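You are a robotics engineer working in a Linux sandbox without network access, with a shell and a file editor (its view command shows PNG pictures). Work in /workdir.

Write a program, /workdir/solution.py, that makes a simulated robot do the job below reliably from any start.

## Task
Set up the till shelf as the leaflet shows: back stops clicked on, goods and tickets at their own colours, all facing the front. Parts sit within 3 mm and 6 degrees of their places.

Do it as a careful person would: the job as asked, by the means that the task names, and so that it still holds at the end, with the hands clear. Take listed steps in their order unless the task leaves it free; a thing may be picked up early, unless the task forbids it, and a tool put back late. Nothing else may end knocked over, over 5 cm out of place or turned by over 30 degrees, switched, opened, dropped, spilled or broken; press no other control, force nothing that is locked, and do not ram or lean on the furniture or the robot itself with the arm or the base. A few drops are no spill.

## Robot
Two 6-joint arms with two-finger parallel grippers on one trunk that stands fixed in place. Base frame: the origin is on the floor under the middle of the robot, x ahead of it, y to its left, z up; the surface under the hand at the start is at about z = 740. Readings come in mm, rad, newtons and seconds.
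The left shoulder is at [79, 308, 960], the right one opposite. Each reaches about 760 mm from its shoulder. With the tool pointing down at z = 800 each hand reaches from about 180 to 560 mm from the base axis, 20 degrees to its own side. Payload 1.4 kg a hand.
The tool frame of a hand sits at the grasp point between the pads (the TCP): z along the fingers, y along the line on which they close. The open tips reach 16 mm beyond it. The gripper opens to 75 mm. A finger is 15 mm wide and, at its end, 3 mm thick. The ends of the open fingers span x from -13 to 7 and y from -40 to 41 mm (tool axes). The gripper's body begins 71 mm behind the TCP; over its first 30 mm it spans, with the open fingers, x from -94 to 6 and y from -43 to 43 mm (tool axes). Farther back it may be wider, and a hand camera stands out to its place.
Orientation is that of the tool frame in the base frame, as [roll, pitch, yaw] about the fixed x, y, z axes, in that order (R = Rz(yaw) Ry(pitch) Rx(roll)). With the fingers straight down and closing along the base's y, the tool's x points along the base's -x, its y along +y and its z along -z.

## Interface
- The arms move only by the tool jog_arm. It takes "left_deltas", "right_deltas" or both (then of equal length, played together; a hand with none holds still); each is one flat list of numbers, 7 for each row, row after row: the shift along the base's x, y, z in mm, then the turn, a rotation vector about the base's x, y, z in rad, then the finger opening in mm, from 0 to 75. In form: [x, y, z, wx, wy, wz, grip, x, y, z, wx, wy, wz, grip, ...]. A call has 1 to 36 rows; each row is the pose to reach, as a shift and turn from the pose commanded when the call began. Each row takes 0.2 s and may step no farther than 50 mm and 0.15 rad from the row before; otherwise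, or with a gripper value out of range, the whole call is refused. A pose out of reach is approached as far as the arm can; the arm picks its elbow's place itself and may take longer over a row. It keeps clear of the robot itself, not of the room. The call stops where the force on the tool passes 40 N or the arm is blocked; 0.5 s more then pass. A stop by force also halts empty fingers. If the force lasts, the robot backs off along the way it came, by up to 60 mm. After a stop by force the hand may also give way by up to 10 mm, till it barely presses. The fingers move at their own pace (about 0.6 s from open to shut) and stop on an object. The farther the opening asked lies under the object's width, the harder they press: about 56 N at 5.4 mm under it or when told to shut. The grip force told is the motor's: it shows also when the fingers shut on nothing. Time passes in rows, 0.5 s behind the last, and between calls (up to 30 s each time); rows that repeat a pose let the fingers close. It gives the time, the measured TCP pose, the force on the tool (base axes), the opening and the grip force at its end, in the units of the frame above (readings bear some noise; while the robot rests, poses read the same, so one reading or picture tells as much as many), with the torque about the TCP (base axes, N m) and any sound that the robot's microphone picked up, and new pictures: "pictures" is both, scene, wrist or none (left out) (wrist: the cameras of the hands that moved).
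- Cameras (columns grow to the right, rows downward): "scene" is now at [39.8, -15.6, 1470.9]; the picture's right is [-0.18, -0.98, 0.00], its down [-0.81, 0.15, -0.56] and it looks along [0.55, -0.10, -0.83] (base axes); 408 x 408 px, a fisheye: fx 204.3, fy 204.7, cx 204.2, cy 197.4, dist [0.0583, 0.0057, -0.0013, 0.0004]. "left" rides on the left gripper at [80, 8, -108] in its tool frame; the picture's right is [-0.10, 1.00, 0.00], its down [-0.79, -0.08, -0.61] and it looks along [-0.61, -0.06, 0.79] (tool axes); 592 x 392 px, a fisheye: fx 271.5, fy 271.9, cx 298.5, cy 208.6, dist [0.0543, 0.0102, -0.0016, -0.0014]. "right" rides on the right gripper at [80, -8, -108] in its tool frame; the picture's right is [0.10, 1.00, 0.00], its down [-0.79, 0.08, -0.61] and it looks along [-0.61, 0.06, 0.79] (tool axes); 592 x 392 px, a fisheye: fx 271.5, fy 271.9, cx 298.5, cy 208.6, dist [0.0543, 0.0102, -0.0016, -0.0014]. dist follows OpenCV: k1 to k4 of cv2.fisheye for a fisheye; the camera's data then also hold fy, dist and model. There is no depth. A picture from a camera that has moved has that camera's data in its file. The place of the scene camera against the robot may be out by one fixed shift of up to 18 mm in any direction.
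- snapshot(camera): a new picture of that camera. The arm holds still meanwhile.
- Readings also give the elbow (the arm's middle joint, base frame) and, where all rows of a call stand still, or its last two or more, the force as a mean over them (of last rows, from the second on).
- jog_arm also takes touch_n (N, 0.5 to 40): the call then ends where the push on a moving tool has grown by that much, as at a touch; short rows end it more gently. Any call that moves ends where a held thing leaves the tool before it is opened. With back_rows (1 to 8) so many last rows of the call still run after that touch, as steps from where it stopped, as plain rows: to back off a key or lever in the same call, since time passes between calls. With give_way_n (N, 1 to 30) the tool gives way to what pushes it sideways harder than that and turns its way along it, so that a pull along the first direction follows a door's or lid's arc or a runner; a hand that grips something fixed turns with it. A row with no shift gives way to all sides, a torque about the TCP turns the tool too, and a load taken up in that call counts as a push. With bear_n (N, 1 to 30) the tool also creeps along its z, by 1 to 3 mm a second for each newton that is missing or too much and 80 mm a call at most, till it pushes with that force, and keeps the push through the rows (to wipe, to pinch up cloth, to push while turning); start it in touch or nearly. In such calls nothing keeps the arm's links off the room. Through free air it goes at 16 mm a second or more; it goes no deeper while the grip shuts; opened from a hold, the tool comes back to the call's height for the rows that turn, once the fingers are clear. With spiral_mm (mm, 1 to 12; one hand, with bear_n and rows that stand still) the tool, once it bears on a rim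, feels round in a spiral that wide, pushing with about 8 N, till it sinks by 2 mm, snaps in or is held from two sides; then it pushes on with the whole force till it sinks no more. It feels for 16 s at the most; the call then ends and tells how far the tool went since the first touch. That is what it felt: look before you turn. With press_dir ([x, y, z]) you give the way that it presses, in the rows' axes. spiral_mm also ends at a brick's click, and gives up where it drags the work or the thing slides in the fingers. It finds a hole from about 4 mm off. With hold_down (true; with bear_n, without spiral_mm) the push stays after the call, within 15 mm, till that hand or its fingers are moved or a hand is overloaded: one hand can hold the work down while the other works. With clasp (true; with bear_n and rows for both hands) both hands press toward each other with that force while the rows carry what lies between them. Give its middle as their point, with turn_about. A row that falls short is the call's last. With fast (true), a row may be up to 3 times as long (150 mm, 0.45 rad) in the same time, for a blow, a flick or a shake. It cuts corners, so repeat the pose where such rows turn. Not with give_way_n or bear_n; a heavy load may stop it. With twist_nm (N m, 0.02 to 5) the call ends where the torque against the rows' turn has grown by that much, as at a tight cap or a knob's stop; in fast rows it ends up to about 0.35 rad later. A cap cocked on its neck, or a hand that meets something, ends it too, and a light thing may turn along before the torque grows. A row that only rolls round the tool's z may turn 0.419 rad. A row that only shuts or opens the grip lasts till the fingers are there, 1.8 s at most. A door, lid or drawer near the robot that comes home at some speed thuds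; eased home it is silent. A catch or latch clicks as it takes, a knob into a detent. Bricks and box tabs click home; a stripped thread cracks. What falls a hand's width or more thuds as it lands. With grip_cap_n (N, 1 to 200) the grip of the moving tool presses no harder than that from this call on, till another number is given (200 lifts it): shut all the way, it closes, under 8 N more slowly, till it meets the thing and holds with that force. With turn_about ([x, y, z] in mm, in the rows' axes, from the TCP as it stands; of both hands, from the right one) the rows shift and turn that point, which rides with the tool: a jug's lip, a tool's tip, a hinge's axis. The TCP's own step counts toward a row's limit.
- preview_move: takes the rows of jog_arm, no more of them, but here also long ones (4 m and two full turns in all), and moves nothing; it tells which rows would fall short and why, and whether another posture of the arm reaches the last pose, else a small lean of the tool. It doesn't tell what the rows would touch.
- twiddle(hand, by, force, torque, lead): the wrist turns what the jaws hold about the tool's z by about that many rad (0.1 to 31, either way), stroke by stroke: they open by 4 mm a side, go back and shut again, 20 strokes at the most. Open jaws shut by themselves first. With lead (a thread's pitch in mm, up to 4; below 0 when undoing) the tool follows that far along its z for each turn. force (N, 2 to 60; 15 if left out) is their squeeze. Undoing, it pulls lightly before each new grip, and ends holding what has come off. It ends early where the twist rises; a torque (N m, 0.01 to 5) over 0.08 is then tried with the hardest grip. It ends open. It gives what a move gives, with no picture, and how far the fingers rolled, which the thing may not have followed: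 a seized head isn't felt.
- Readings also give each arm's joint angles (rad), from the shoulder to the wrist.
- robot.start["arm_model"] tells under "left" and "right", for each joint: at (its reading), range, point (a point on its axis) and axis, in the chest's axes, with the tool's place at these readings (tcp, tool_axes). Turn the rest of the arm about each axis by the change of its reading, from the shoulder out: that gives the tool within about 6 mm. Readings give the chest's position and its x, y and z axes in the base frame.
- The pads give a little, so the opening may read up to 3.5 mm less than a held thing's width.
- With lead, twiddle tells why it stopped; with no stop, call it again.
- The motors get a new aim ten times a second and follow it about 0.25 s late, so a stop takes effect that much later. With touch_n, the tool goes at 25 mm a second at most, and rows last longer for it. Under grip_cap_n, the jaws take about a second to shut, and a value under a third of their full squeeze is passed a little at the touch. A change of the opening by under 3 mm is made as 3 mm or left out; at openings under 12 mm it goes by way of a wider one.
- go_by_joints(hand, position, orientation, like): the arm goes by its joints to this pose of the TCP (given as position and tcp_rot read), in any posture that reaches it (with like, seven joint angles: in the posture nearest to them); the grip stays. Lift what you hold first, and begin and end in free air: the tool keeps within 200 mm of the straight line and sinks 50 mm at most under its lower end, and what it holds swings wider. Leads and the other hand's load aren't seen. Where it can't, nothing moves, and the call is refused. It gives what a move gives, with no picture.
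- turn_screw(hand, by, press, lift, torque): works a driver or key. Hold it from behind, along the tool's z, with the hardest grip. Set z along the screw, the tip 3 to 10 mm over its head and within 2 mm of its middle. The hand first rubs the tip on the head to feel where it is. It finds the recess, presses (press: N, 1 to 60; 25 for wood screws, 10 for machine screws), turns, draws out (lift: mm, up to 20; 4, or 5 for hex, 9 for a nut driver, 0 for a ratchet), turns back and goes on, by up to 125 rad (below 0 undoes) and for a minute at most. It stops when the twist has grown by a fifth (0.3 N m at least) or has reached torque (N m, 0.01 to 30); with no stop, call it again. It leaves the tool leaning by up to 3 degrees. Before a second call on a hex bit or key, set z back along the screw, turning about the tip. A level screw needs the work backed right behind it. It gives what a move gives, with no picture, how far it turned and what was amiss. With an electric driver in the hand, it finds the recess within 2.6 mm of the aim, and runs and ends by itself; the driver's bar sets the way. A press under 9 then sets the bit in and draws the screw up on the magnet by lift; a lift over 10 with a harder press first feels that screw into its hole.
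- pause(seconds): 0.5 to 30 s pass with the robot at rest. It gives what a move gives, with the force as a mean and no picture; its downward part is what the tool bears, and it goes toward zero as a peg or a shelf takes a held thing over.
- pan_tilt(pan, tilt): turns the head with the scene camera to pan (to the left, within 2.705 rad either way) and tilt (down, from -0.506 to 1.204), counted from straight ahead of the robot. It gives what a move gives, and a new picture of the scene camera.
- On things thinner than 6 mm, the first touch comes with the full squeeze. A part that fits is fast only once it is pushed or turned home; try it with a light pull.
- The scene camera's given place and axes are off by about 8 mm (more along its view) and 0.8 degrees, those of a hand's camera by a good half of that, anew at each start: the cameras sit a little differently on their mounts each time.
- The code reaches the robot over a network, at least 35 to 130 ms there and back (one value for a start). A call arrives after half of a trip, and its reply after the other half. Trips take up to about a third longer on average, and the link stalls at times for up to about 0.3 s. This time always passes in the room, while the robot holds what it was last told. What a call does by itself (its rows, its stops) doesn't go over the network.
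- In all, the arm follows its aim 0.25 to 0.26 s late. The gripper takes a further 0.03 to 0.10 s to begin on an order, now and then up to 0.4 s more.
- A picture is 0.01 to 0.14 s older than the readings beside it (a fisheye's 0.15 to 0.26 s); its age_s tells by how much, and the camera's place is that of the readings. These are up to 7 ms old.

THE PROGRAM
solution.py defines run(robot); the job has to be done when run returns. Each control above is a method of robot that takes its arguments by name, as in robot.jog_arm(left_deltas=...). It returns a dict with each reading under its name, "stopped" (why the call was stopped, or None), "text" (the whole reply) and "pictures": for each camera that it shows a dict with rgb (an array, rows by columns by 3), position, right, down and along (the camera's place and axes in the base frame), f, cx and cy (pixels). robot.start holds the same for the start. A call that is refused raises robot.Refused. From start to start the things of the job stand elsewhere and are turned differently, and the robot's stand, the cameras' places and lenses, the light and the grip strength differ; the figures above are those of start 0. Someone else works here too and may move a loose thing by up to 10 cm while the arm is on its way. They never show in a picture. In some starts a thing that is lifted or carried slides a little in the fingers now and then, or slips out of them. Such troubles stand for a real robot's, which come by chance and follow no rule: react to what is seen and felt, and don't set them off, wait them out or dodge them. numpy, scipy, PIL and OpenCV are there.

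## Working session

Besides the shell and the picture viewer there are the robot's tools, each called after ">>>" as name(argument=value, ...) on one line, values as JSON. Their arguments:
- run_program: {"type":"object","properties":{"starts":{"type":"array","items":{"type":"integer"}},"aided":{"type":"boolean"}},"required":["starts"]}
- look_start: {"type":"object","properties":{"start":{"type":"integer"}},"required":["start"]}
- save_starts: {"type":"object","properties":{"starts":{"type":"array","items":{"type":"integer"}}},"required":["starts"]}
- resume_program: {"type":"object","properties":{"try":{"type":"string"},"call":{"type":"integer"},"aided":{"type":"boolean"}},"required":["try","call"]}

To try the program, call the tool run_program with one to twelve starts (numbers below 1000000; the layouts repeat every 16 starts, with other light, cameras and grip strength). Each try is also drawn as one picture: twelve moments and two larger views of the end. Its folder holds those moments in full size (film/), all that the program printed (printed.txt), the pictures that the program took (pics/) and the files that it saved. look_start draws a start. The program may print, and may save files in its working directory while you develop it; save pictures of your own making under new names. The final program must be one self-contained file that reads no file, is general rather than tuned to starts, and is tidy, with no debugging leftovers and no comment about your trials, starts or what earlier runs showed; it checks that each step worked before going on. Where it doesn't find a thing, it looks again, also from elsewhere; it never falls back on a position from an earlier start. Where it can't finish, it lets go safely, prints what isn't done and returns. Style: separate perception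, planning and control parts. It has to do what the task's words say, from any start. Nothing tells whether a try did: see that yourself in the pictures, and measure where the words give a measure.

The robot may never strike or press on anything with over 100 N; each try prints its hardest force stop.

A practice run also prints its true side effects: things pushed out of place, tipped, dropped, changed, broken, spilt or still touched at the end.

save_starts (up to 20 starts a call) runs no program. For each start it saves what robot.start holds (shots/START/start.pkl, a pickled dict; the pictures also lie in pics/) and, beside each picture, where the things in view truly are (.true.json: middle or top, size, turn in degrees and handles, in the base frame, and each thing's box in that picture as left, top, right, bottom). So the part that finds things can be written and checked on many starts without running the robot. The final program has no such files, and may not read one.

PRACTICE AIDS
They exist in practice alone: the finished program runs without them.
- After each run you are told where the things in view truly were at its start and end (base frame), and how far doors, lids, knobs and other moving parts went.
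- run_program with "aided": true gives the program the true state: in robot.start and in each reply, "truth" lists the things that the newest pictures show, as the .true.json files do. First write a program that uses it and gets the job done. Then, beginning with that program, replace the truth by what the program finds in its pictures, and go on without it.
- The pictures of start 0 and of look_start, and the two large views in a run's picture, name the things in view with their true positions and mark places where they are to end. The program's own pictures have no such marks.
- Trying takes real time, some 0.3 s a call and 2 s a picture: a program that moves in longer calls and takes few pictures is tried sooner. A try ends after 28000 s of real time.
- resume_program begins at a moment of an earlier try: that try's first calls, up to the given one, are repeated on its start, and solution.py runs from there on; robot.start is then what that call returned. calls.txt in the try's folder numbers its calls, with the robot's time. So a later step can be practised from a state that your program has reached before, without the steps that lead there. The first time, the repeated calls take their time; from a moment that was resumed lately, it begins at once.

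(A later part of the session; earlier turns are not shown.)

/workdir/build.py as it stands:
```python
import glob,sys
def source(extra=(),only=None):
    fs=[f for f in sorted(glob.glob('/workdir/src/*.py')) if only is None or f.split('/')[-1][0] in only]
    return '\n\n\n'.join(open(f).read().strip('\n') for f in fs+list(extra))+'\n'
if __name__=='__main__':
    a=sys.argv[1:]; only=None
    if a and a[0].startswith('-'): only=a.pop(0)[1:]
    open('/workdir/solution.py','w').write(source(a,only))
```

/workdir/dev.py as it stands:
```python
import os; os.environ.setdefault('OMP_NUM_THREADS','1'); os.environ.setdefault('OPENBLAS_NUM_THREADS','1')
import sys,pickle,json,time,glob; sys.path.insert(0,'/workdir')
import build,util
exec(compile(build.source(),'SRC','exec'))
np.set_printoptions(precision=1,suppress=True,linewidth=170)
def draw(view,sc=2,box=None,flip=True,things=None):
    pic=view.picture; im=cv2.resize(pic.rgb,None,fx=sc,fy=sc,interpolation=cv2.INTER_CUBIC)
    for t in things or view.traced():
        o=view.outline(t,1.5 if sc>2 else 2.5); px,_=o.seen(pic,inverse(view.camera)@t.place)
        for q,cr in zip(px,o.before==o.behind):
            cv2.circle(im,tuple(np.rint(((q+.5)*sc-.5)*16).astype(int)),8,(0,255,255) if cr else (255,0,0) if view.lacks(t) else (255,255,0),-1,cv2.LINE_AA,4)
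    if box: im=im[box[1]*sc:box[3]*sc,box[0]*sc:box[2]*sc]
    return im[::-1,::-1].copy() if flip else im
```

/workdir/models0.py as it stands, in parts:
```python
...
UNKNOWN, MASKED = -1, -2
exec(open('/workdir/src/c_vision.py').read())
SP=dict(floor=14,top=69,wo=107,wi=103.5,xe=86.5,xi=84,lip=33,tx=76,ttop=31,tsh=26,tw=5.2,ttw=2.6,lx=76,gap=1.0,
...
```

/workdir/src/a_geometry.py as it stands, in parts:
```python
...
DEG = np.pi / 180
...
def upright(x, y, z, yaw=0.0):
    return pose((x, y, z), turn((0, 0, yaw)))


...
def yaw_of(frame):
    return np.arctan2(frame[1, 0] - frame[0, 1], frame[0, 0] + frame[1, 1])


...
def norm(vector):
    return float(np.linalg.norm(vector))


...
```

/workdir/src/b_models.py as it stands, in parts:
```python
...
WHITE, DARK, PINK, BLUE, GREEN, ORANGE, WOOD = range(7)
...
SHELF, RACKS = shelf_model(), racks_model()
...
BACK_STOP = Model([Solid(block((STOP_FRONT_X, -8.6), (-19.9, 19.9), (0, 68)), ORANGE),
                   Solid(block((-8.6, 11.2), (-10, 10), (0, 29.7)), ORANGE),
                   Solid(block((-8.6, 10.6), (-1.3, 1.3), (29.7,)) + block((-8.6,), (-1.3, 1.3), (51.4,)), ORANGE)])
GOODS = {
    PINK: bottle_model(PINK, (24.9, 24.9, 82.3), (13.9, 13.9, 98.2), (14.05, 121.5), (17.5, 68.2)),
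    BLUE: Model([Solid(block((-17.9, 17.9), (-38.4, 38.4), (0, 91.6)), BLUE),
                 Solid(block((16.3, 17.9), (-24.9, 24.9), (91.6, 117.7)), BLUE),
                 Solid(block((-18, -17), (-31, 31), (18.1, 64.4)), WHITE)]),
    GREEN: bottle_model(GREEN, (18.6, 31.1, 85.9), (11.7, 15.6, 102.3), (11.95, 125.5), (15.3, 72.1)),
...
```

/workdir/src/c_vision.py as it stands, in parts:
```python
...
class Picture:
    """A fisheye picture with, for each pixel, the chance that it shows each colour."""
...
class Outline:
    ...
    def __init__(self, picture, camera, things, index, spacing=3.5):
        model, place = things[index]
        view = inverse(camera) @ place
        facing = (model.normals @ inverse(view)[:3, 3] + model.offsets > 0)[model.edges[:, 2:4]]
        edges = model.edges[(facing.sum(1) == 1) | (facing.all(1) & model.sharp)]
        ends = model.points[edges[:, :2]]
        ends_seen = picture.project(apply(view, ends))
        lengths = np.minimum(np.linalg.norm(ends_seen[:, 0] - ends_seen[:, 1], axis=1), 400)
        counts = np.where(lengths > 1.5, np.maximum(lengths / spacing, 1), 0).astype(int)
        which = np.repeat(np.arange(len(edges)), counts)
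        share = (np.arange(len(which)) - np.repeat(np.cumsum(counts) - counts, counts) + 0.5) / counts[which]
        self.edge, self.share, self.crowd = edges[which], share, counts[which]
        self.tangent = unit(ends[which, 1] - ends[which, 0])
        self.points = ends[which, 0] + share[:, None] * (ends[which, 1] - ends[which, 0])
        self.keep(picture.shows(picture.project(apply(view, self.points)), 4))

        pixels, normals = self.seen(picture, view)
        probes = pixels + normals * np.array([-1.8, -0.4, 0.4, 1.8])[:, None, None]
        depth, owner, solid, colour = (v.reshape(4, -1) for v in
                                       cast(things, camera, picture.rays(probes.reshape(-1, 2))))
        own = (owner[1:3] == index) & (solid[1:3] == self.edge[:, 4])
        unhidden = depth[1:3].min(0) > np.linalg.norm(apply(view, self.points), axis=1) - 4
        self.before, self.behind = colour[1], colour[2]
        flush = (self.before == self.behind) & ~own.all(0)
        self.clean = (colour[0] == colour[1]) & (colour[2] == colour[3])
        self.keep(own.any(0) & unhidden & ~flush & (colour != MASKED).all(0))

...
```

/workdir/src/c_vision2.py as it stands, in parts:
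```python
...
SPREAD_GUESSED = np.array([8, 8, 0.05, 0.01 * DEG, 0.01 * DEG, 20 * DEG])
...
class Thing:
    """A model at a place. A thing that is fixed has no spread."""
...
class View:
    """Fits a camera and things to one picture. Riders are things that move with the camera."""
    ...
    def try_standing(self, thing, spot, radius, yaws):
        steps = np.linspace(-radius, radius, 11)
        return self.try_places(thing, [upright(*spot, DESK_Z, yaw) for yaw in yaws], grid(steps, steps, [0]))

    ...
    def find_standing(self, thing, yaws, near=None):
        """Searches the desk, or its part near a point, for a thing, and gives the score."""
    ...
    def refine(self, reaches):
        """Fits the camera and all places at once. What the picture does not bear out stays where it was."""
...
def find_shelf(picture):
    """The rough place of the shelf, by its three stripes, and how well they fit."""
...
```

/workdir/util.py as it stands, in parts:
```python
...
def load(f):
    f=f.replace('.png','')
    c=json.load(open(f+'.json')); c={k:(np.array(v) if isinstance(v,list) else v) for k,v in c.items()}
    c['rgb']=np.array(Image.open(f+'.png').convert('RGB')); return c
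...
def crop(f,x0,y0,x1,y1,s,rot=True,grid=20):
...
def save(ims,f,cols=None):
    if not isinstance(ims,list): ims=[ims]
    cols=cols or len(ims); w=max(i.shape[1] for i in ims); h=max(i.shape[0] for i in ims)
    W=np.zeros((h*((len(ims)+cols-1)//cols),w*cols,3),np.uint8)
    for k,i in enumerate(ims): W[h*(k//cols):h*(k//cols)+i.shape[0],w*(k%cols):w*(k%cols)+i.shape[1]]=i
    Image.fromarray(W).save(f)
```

View /workdir/tmp/a.png

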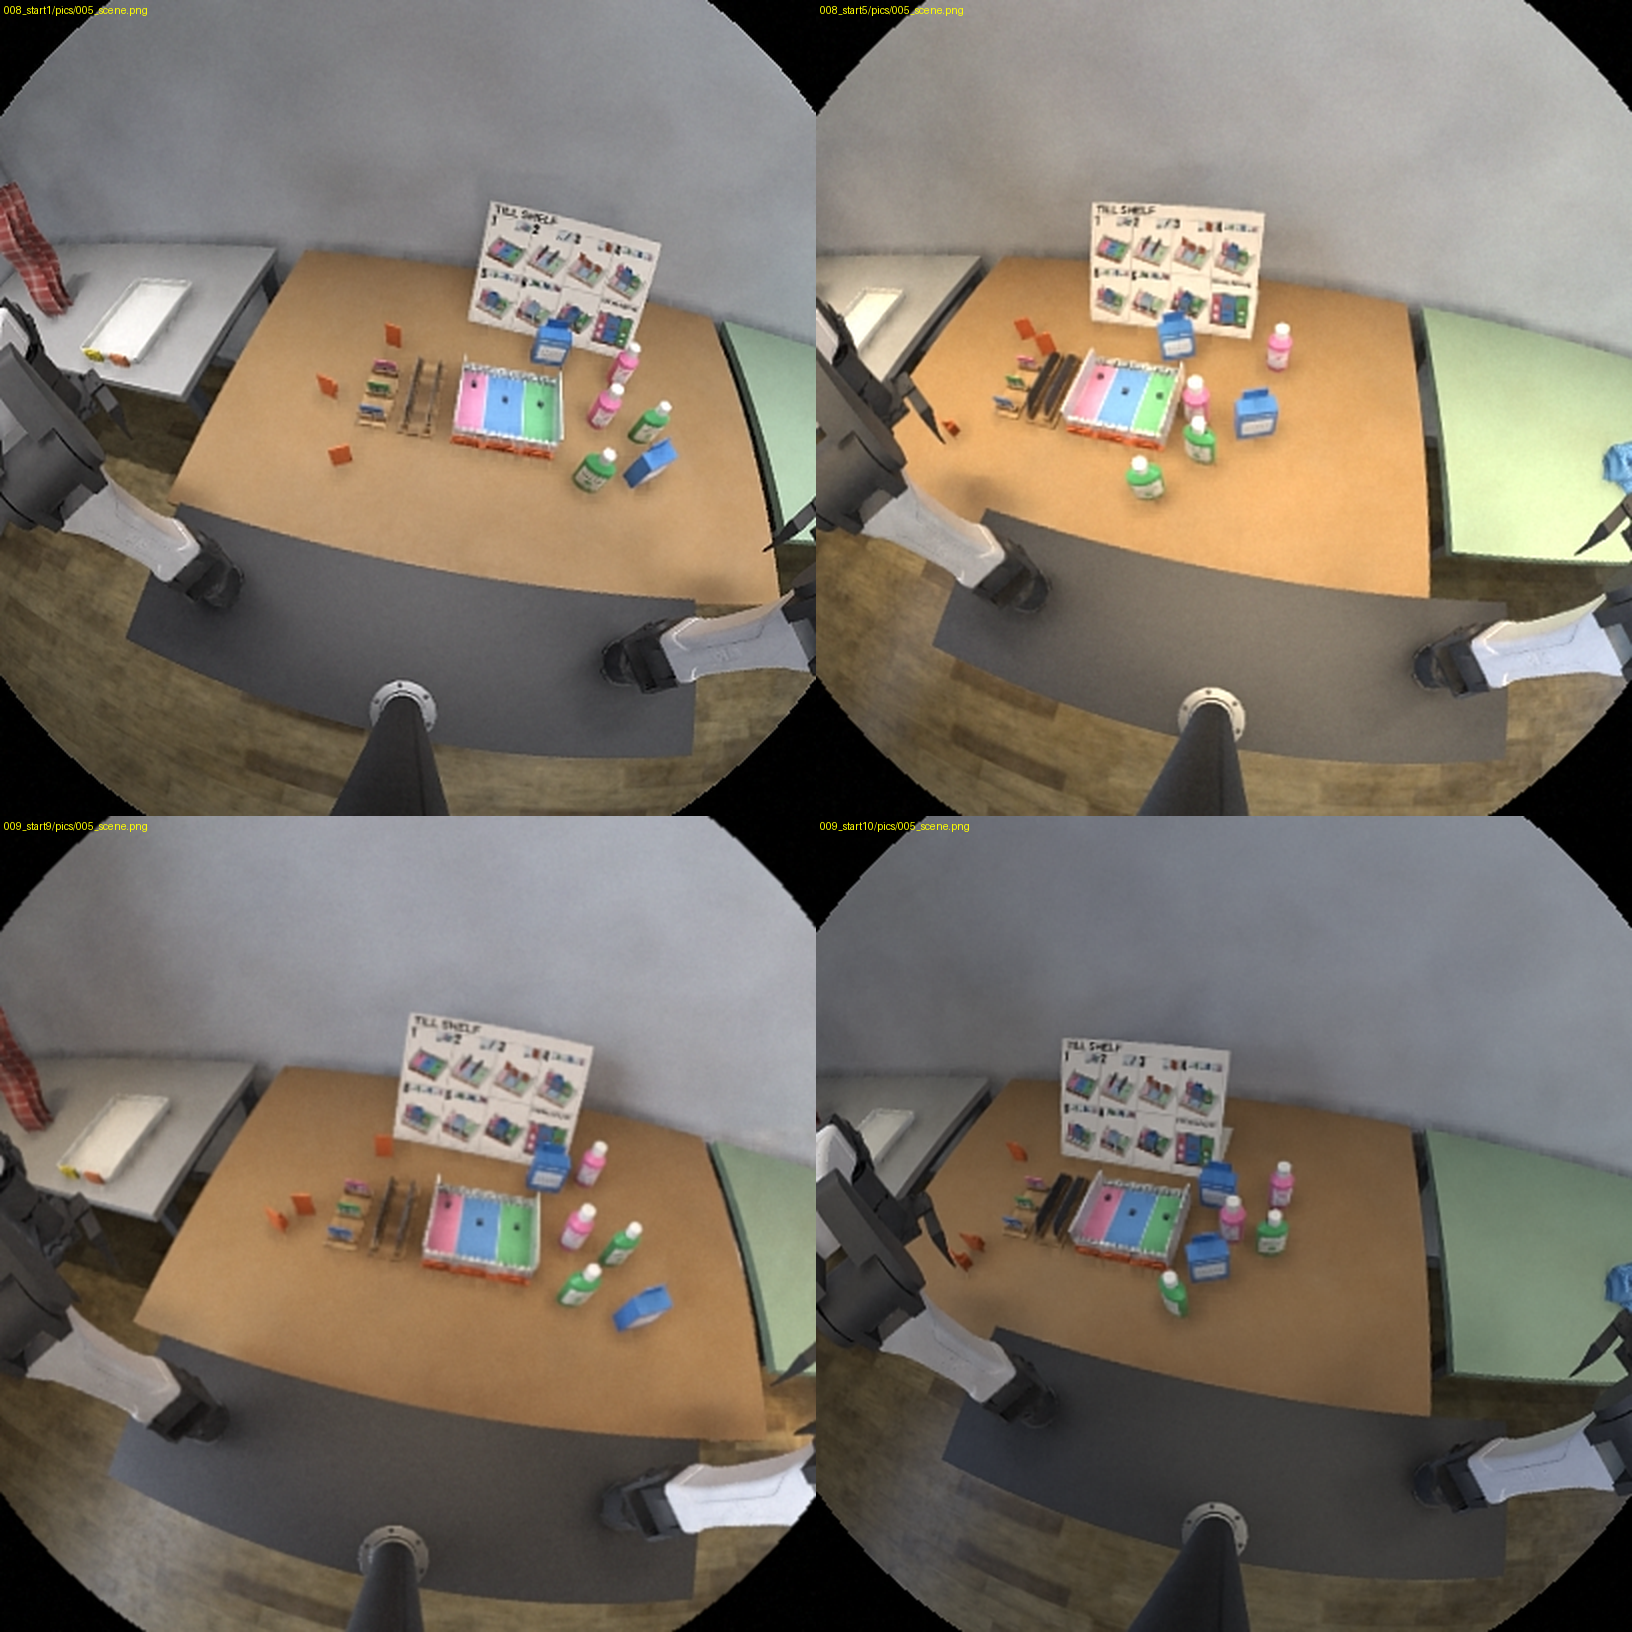

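```bash
cd /workdir && python - <<'EOF'
import re
p='src/c_vision.py'; s=open(p).read()
s=s.replace("""        counts = np.where(lengths > 1.5, np.maximum(lengths / spacing, 1), 0).astype(int)
""","""        counts = np.diff(np.rint(np.r_[0, np.cumsum(lengths)] / spacing)).astype(int)
""")
open(p,'w').write(s)
EOF
cat > tmp/t13.py <<'EOF'
import sys; sys.path.insert(0,'/workdir')
from dev import *
LAY=pickle.load(open('tmp/layouts.pkl','rb'))
SH={s:(534,-50) for s in range(16)}; SH.update({s:(534,-100) for s in (1,4,14)}); SH.update({s:(484,300) for s in (5,6,10,15)})
NM={'hand gel bottle':GOODS[GREEN],'bubble mix bottle':GOODS[PINK],'cotton bud box':GOODS[BLUE],'back stop':BACK_STOP}
ims=[]
for s in range(16):
    t=time.time(); pic=Picture(util.load(f'runs/00{8+s//8}_start{s}/pics/005_scene')); T=LAY[s]
    pl,sc=find_shelf(pic); tr=SH[s]
    sh=Thing('shelf',SHELF,pl,np.array([30,30,.05,1e-4,1e-4,.2])); v=View(pic,pic.reported,np.diag([1,1,12,.6*DEG,.6*DEG,.3*DEG])**2,[sh]); v.refine((4,3,2,2,1.5,1.5))
    off=sh.place[:2,3]-[tr[0]+6,tr[1]]; print(s,'shelf %.2f'%sc,off,'%.1f'%(yaw_of(sh.place)/DEG),'sup %.2f %d'%(v.support[sh],v.count[sh]),'dz %.1f'%(v.camera[2,3]-pic.reported[2,3]),end=' ')
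    sh.spread=None; v.things.append(Thing('racks',RACKS,sh.place)); L=[]
    for n,m in NM.items():
        for k in range(3 if n=='back stop' else 2):
            th=Thing(n,m,upright(0,0,0),SPREAD_GUESSED); v.things.append(th); th.sc=v.find_standing(th,np.array([-30,0,30])*DEG)
            if th.sc<.1: v.things.remove(th)
            else: L.append(th)
    for th in L: th.sc=v.try_standing(th,th.place[:2,3],8,np.arange(-45,46,15)*DEG)
    print('%.1fs'%(time.time()-t))
    for th in L:
        c=min([x for x in T if x['name']==th.name],key=lambda x:norm(x['centre'][:2]+off-th.place[:2,3]),default=None)
        if c: print(' %s %.2f'%(th.name[:2],th.sc),*np.rint(np.r_[th.place[:2,3]-off-c['centre'][:2],yaw_of(th.place)/DEG-90-c['yaw']]).astype(int),end=' |')
    print(); ims.append(draw(v,3,(50,110,350,270),False))
util.save([ims[i] for i in (1,5,9,10)],'tmp/a.png',2)
EOF
python tmp/t13.py
```

```text
0 shelf 1.00 [-14.5   9.1] -0.1 sup 0.75 110 dz 1.1 1.1s
 ha 0.49 -3 9 1 | ha 0.48 -3 8 -11 | bu 0.57 -5 7 12 | bu 0.54 -1 0 40 | co 0.55 3 7 23 | co 0.52 -6 6 -5 | ba 0.60 1 -1 5 | ba 0.53 4 -2 6 | ba 0.52 3 0 7 |
1 shelf 1.00 [5.7 8.7] -0.5 sup 0.78 137 dz -7.1 1.1s
 ha 0.42 0 3 8 | ha 0.41 0 3 69 | bu 0.54 4 1 10 | bu 0.43 -2 -2 -19 | co 0.52 -2 0 -1 | co 0.49 -1 1 -1 | ba 0.61 0 1 15 | ba 0.57 3 0 0 | ba 0.55 2 0 1 |
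2 shelf 0.64 [-20.4  12.8] -0.2 sup 0.52 127 dz -11.4 1.1s
 ha 0.48 3 6 3 | ha 0.45 4 3 0 | bu 0.58 -1 4 5 | bu 0.45 1 2 -2 | co 0.56 -1 6 7 | co 0.48 5 6 8 | ba 0.53 2 4 9 | ba 0.54 0 1 16 | ba 0.39 3 -7 26 |
3 shelf 1.00 [-12.2  -7.3] 0.2 sup 0.69 119 dz -3.0 1.1s
 ha 0.45 -1 2 -10 | ha 0.46 -1 7 8 | bu 0.55 1 1 -9 | bu 0.55 -1 4 17 | co 0.42 0 5 -2 | co 0.45 2 5 -2 | ba 0.60 1 -3 -7 | ba 0.51 -1 -4 6 | ba 0.46 2 -3 17 |
4 shelf 1.00 [-12.2  21.7] 0.6 sup 0.65 115 dz -4.4 1.1s
 ha 0.51 -2 9 12 | ha 0.51 3 -6 -12 | bu 0.51 -1 3 -1 | bu 0.39 2 0 60 | co 0.51 -4 5 7 | co 0.54 -1 1 -6 | ba 0.55 -1 5 21 | ba 0.55 2 2 7 | ba 0.51 6 4 13 |
5 shelf 0.97 [-7.5 26.2] 0.3 sup 0.71 113 dz -8.5 1.1s
 ha 0.53 4 -4 -11 | ha 0.46 4 -2 -2 | bu 0.55 -1 -4 -20 | bu 0.53 1 -2 -27 | co 0.45 -3 -5 6 | co 0.45 -2 0 24 | ba 0.50 -1 0 14 | ba 0.58 -3 -4 -4 | ba 0.55 -2 3 14 |
6 shelf 1.00 [ 12.2 -12.2] 0.4 sup 0.68 112 dz -6.3 1.0s
 ha 0.40 -3 0 -9 | ha 0.40 -3 -2 -9 | bu 0.54 2 -2 20 | bu 0.41 1 -1 -49 | co 0.48 2 0 5 | co 0.46 -7 -5 -19 | ba 0.56 0 -3 -2 | ba 0.40 1 3 27 | ba 0.47 2 3 27 |
7 shelf 1.00 [-9.1  8.9] -0.9 sup 0.70 121 dz -1.9 0.9s
 ha 0.48 -1 3 -2 | ha 0.50 -5 7 -5 | bu 0.48 0 1 13 | bu 0.41 -10 3 31 | co 0.52 -11 4 -15 | co 0.55 -10 3 14 | ba 0.44 8 0 -1 | ba 0.50 7 0 -1 | ba 0.53 9 -2 5 |
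8 shelf 1.00 [  1.  -21.3] -1.1 sup 0.85 132 dz -5.5 1.0s
 ha 0.51 -2 6 12 | ha 0.52 -5 9 10 | bu 0.59 -2 3 -2 | bu 0.53 -8 0 -7 | co 0.69 -3 6 0 | co 0.55 -2 -1 3 | ba 0.58 7 0 -1 | ba 0.51 0 -9 -14 | ba 0.48 1 -2 16 |
9 shelf 1.00 [-36.9  14.1] -0.7 sup 0.75 132 dz -21.5 1.1s
 ha 0.59 -3 8 11 | ha 0.58 1 3 5 | bu 0.63 -5 5 16 | bu 0.58 -10 7 10 | co 0.64 -8 6 -6 | co 0.51 -3 1 -1 | ba 0.52 7 -2 -6 | ba 0.59 6 3 2 | ba 0.49 3 7 24 |
10 shelf 1.00 [ 2.5 18.2] 0.3 sup 0.84 119 dz 7.6 1.1s
 ha 0.56 3 1 6 | ha 0.50 1 2 13 | bu 0.61 -1 1 11 | bu 0.59 -1 1 1 | co 0.61 -1 -1 3 | co 0.45 3 1 8 | ba 0.45 -2 7 47 | ba 0.48 0 0 32 | ba 0.53 4 -3 13 |
11 shelf 1.00 [-11.7  -6.5] -1.0 sup 0.74 114 dz 6.0 1.1s
 ha 0.48 -3 4 0 | ha 0.45 0 1 -4 | bu 0.53 -1 0 9 | bu 0.47 -1 1 21 | co 0.54 1 -2 11 | co 0.53 -1 5 6 | ba 0.57 5 -2 3 | ba 0.50 0 -4 19 | ba 0.53 5 1 16 |
12 shelf 1.00 [-24.1  19.2] 0.0 sup 0.79 131 dz -10.8 1.0s
 ha 0.57 2 0 -1 | ha 0.51 1 2 0 | bu 0.62 -2 1 -9 | bu 0.51 -1 -2 -21 | co 0.65 3 -3 -8 | co 0.59 1 4 1 | ba 0.63 -6 1 7 | ba 0.58 -4 1 15 | ba 0.45 -1 -2 0 |
13 shelf 1.00 [ 0.9 23.2] -1.5 sup 0.79 124 dz -0.2 1.1s
 ha 0.42 -3 0 -10 | ha 0.42 -3 5 5 | bu 0.48 -6 0 56 | bu 0.33 -4 3 -3 | co 0.56 -7 3 5 | co 0.54 -2 3 5 | ba 0.61 5 0 3 | ba 0.55 5 3 11 | ba 0.50 7 -2 2 |
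14 shelf 1.00 [6.  1.4] -0.4 sup 0.80 133 dz -0.3 1.1s
 ha 0.45 -6 5 -2 | ha 0.45 -5 2 -7 | bu 0.55 -6 0 13 | bu 0.56 -2 0 60 | co 0.57 -4 6 10 | co 0.51 -1 0 -10 | ba 0.58 7 0 1 | ba 0.57 7 1 12 | ba 0.49 7 -1 9 |
15 shelf 1.00 [3.4 4.2] -0.4 sup 0.75 116 dz -1.3 1.0s
 ha 0.51 -1 0 0 | ha 0.52 -5 -1 8 | bu 0.51 -2 -1 -12 | bu 0.47 -2 0 -16 | co 0.50 1 1 -6 | co 0.67 1 0 -6 | ba 0.61 -1 3 12 | ba 0.56 1 -3 8 | ba 0.48 3 -2 16 |
```

```bash
cd /workdir && ls runs/009_start9/film; python -c "
from PIL import Image
im=Image.open('runs/009_start9/film.png'); print(im.size); w,h=im.size; im.crop((0,int(h*.55),w,h)).save('tmp/a.png')"
```

```text
00_0s.png
01_0s.png
02_4s.png
03_4s.png
04_4s.png
05_4s.png
06_5s.png
07_5s.png
08_5s.png
09_5s.png
10_5s.png
11_5s.png
(1280, 1000)
```

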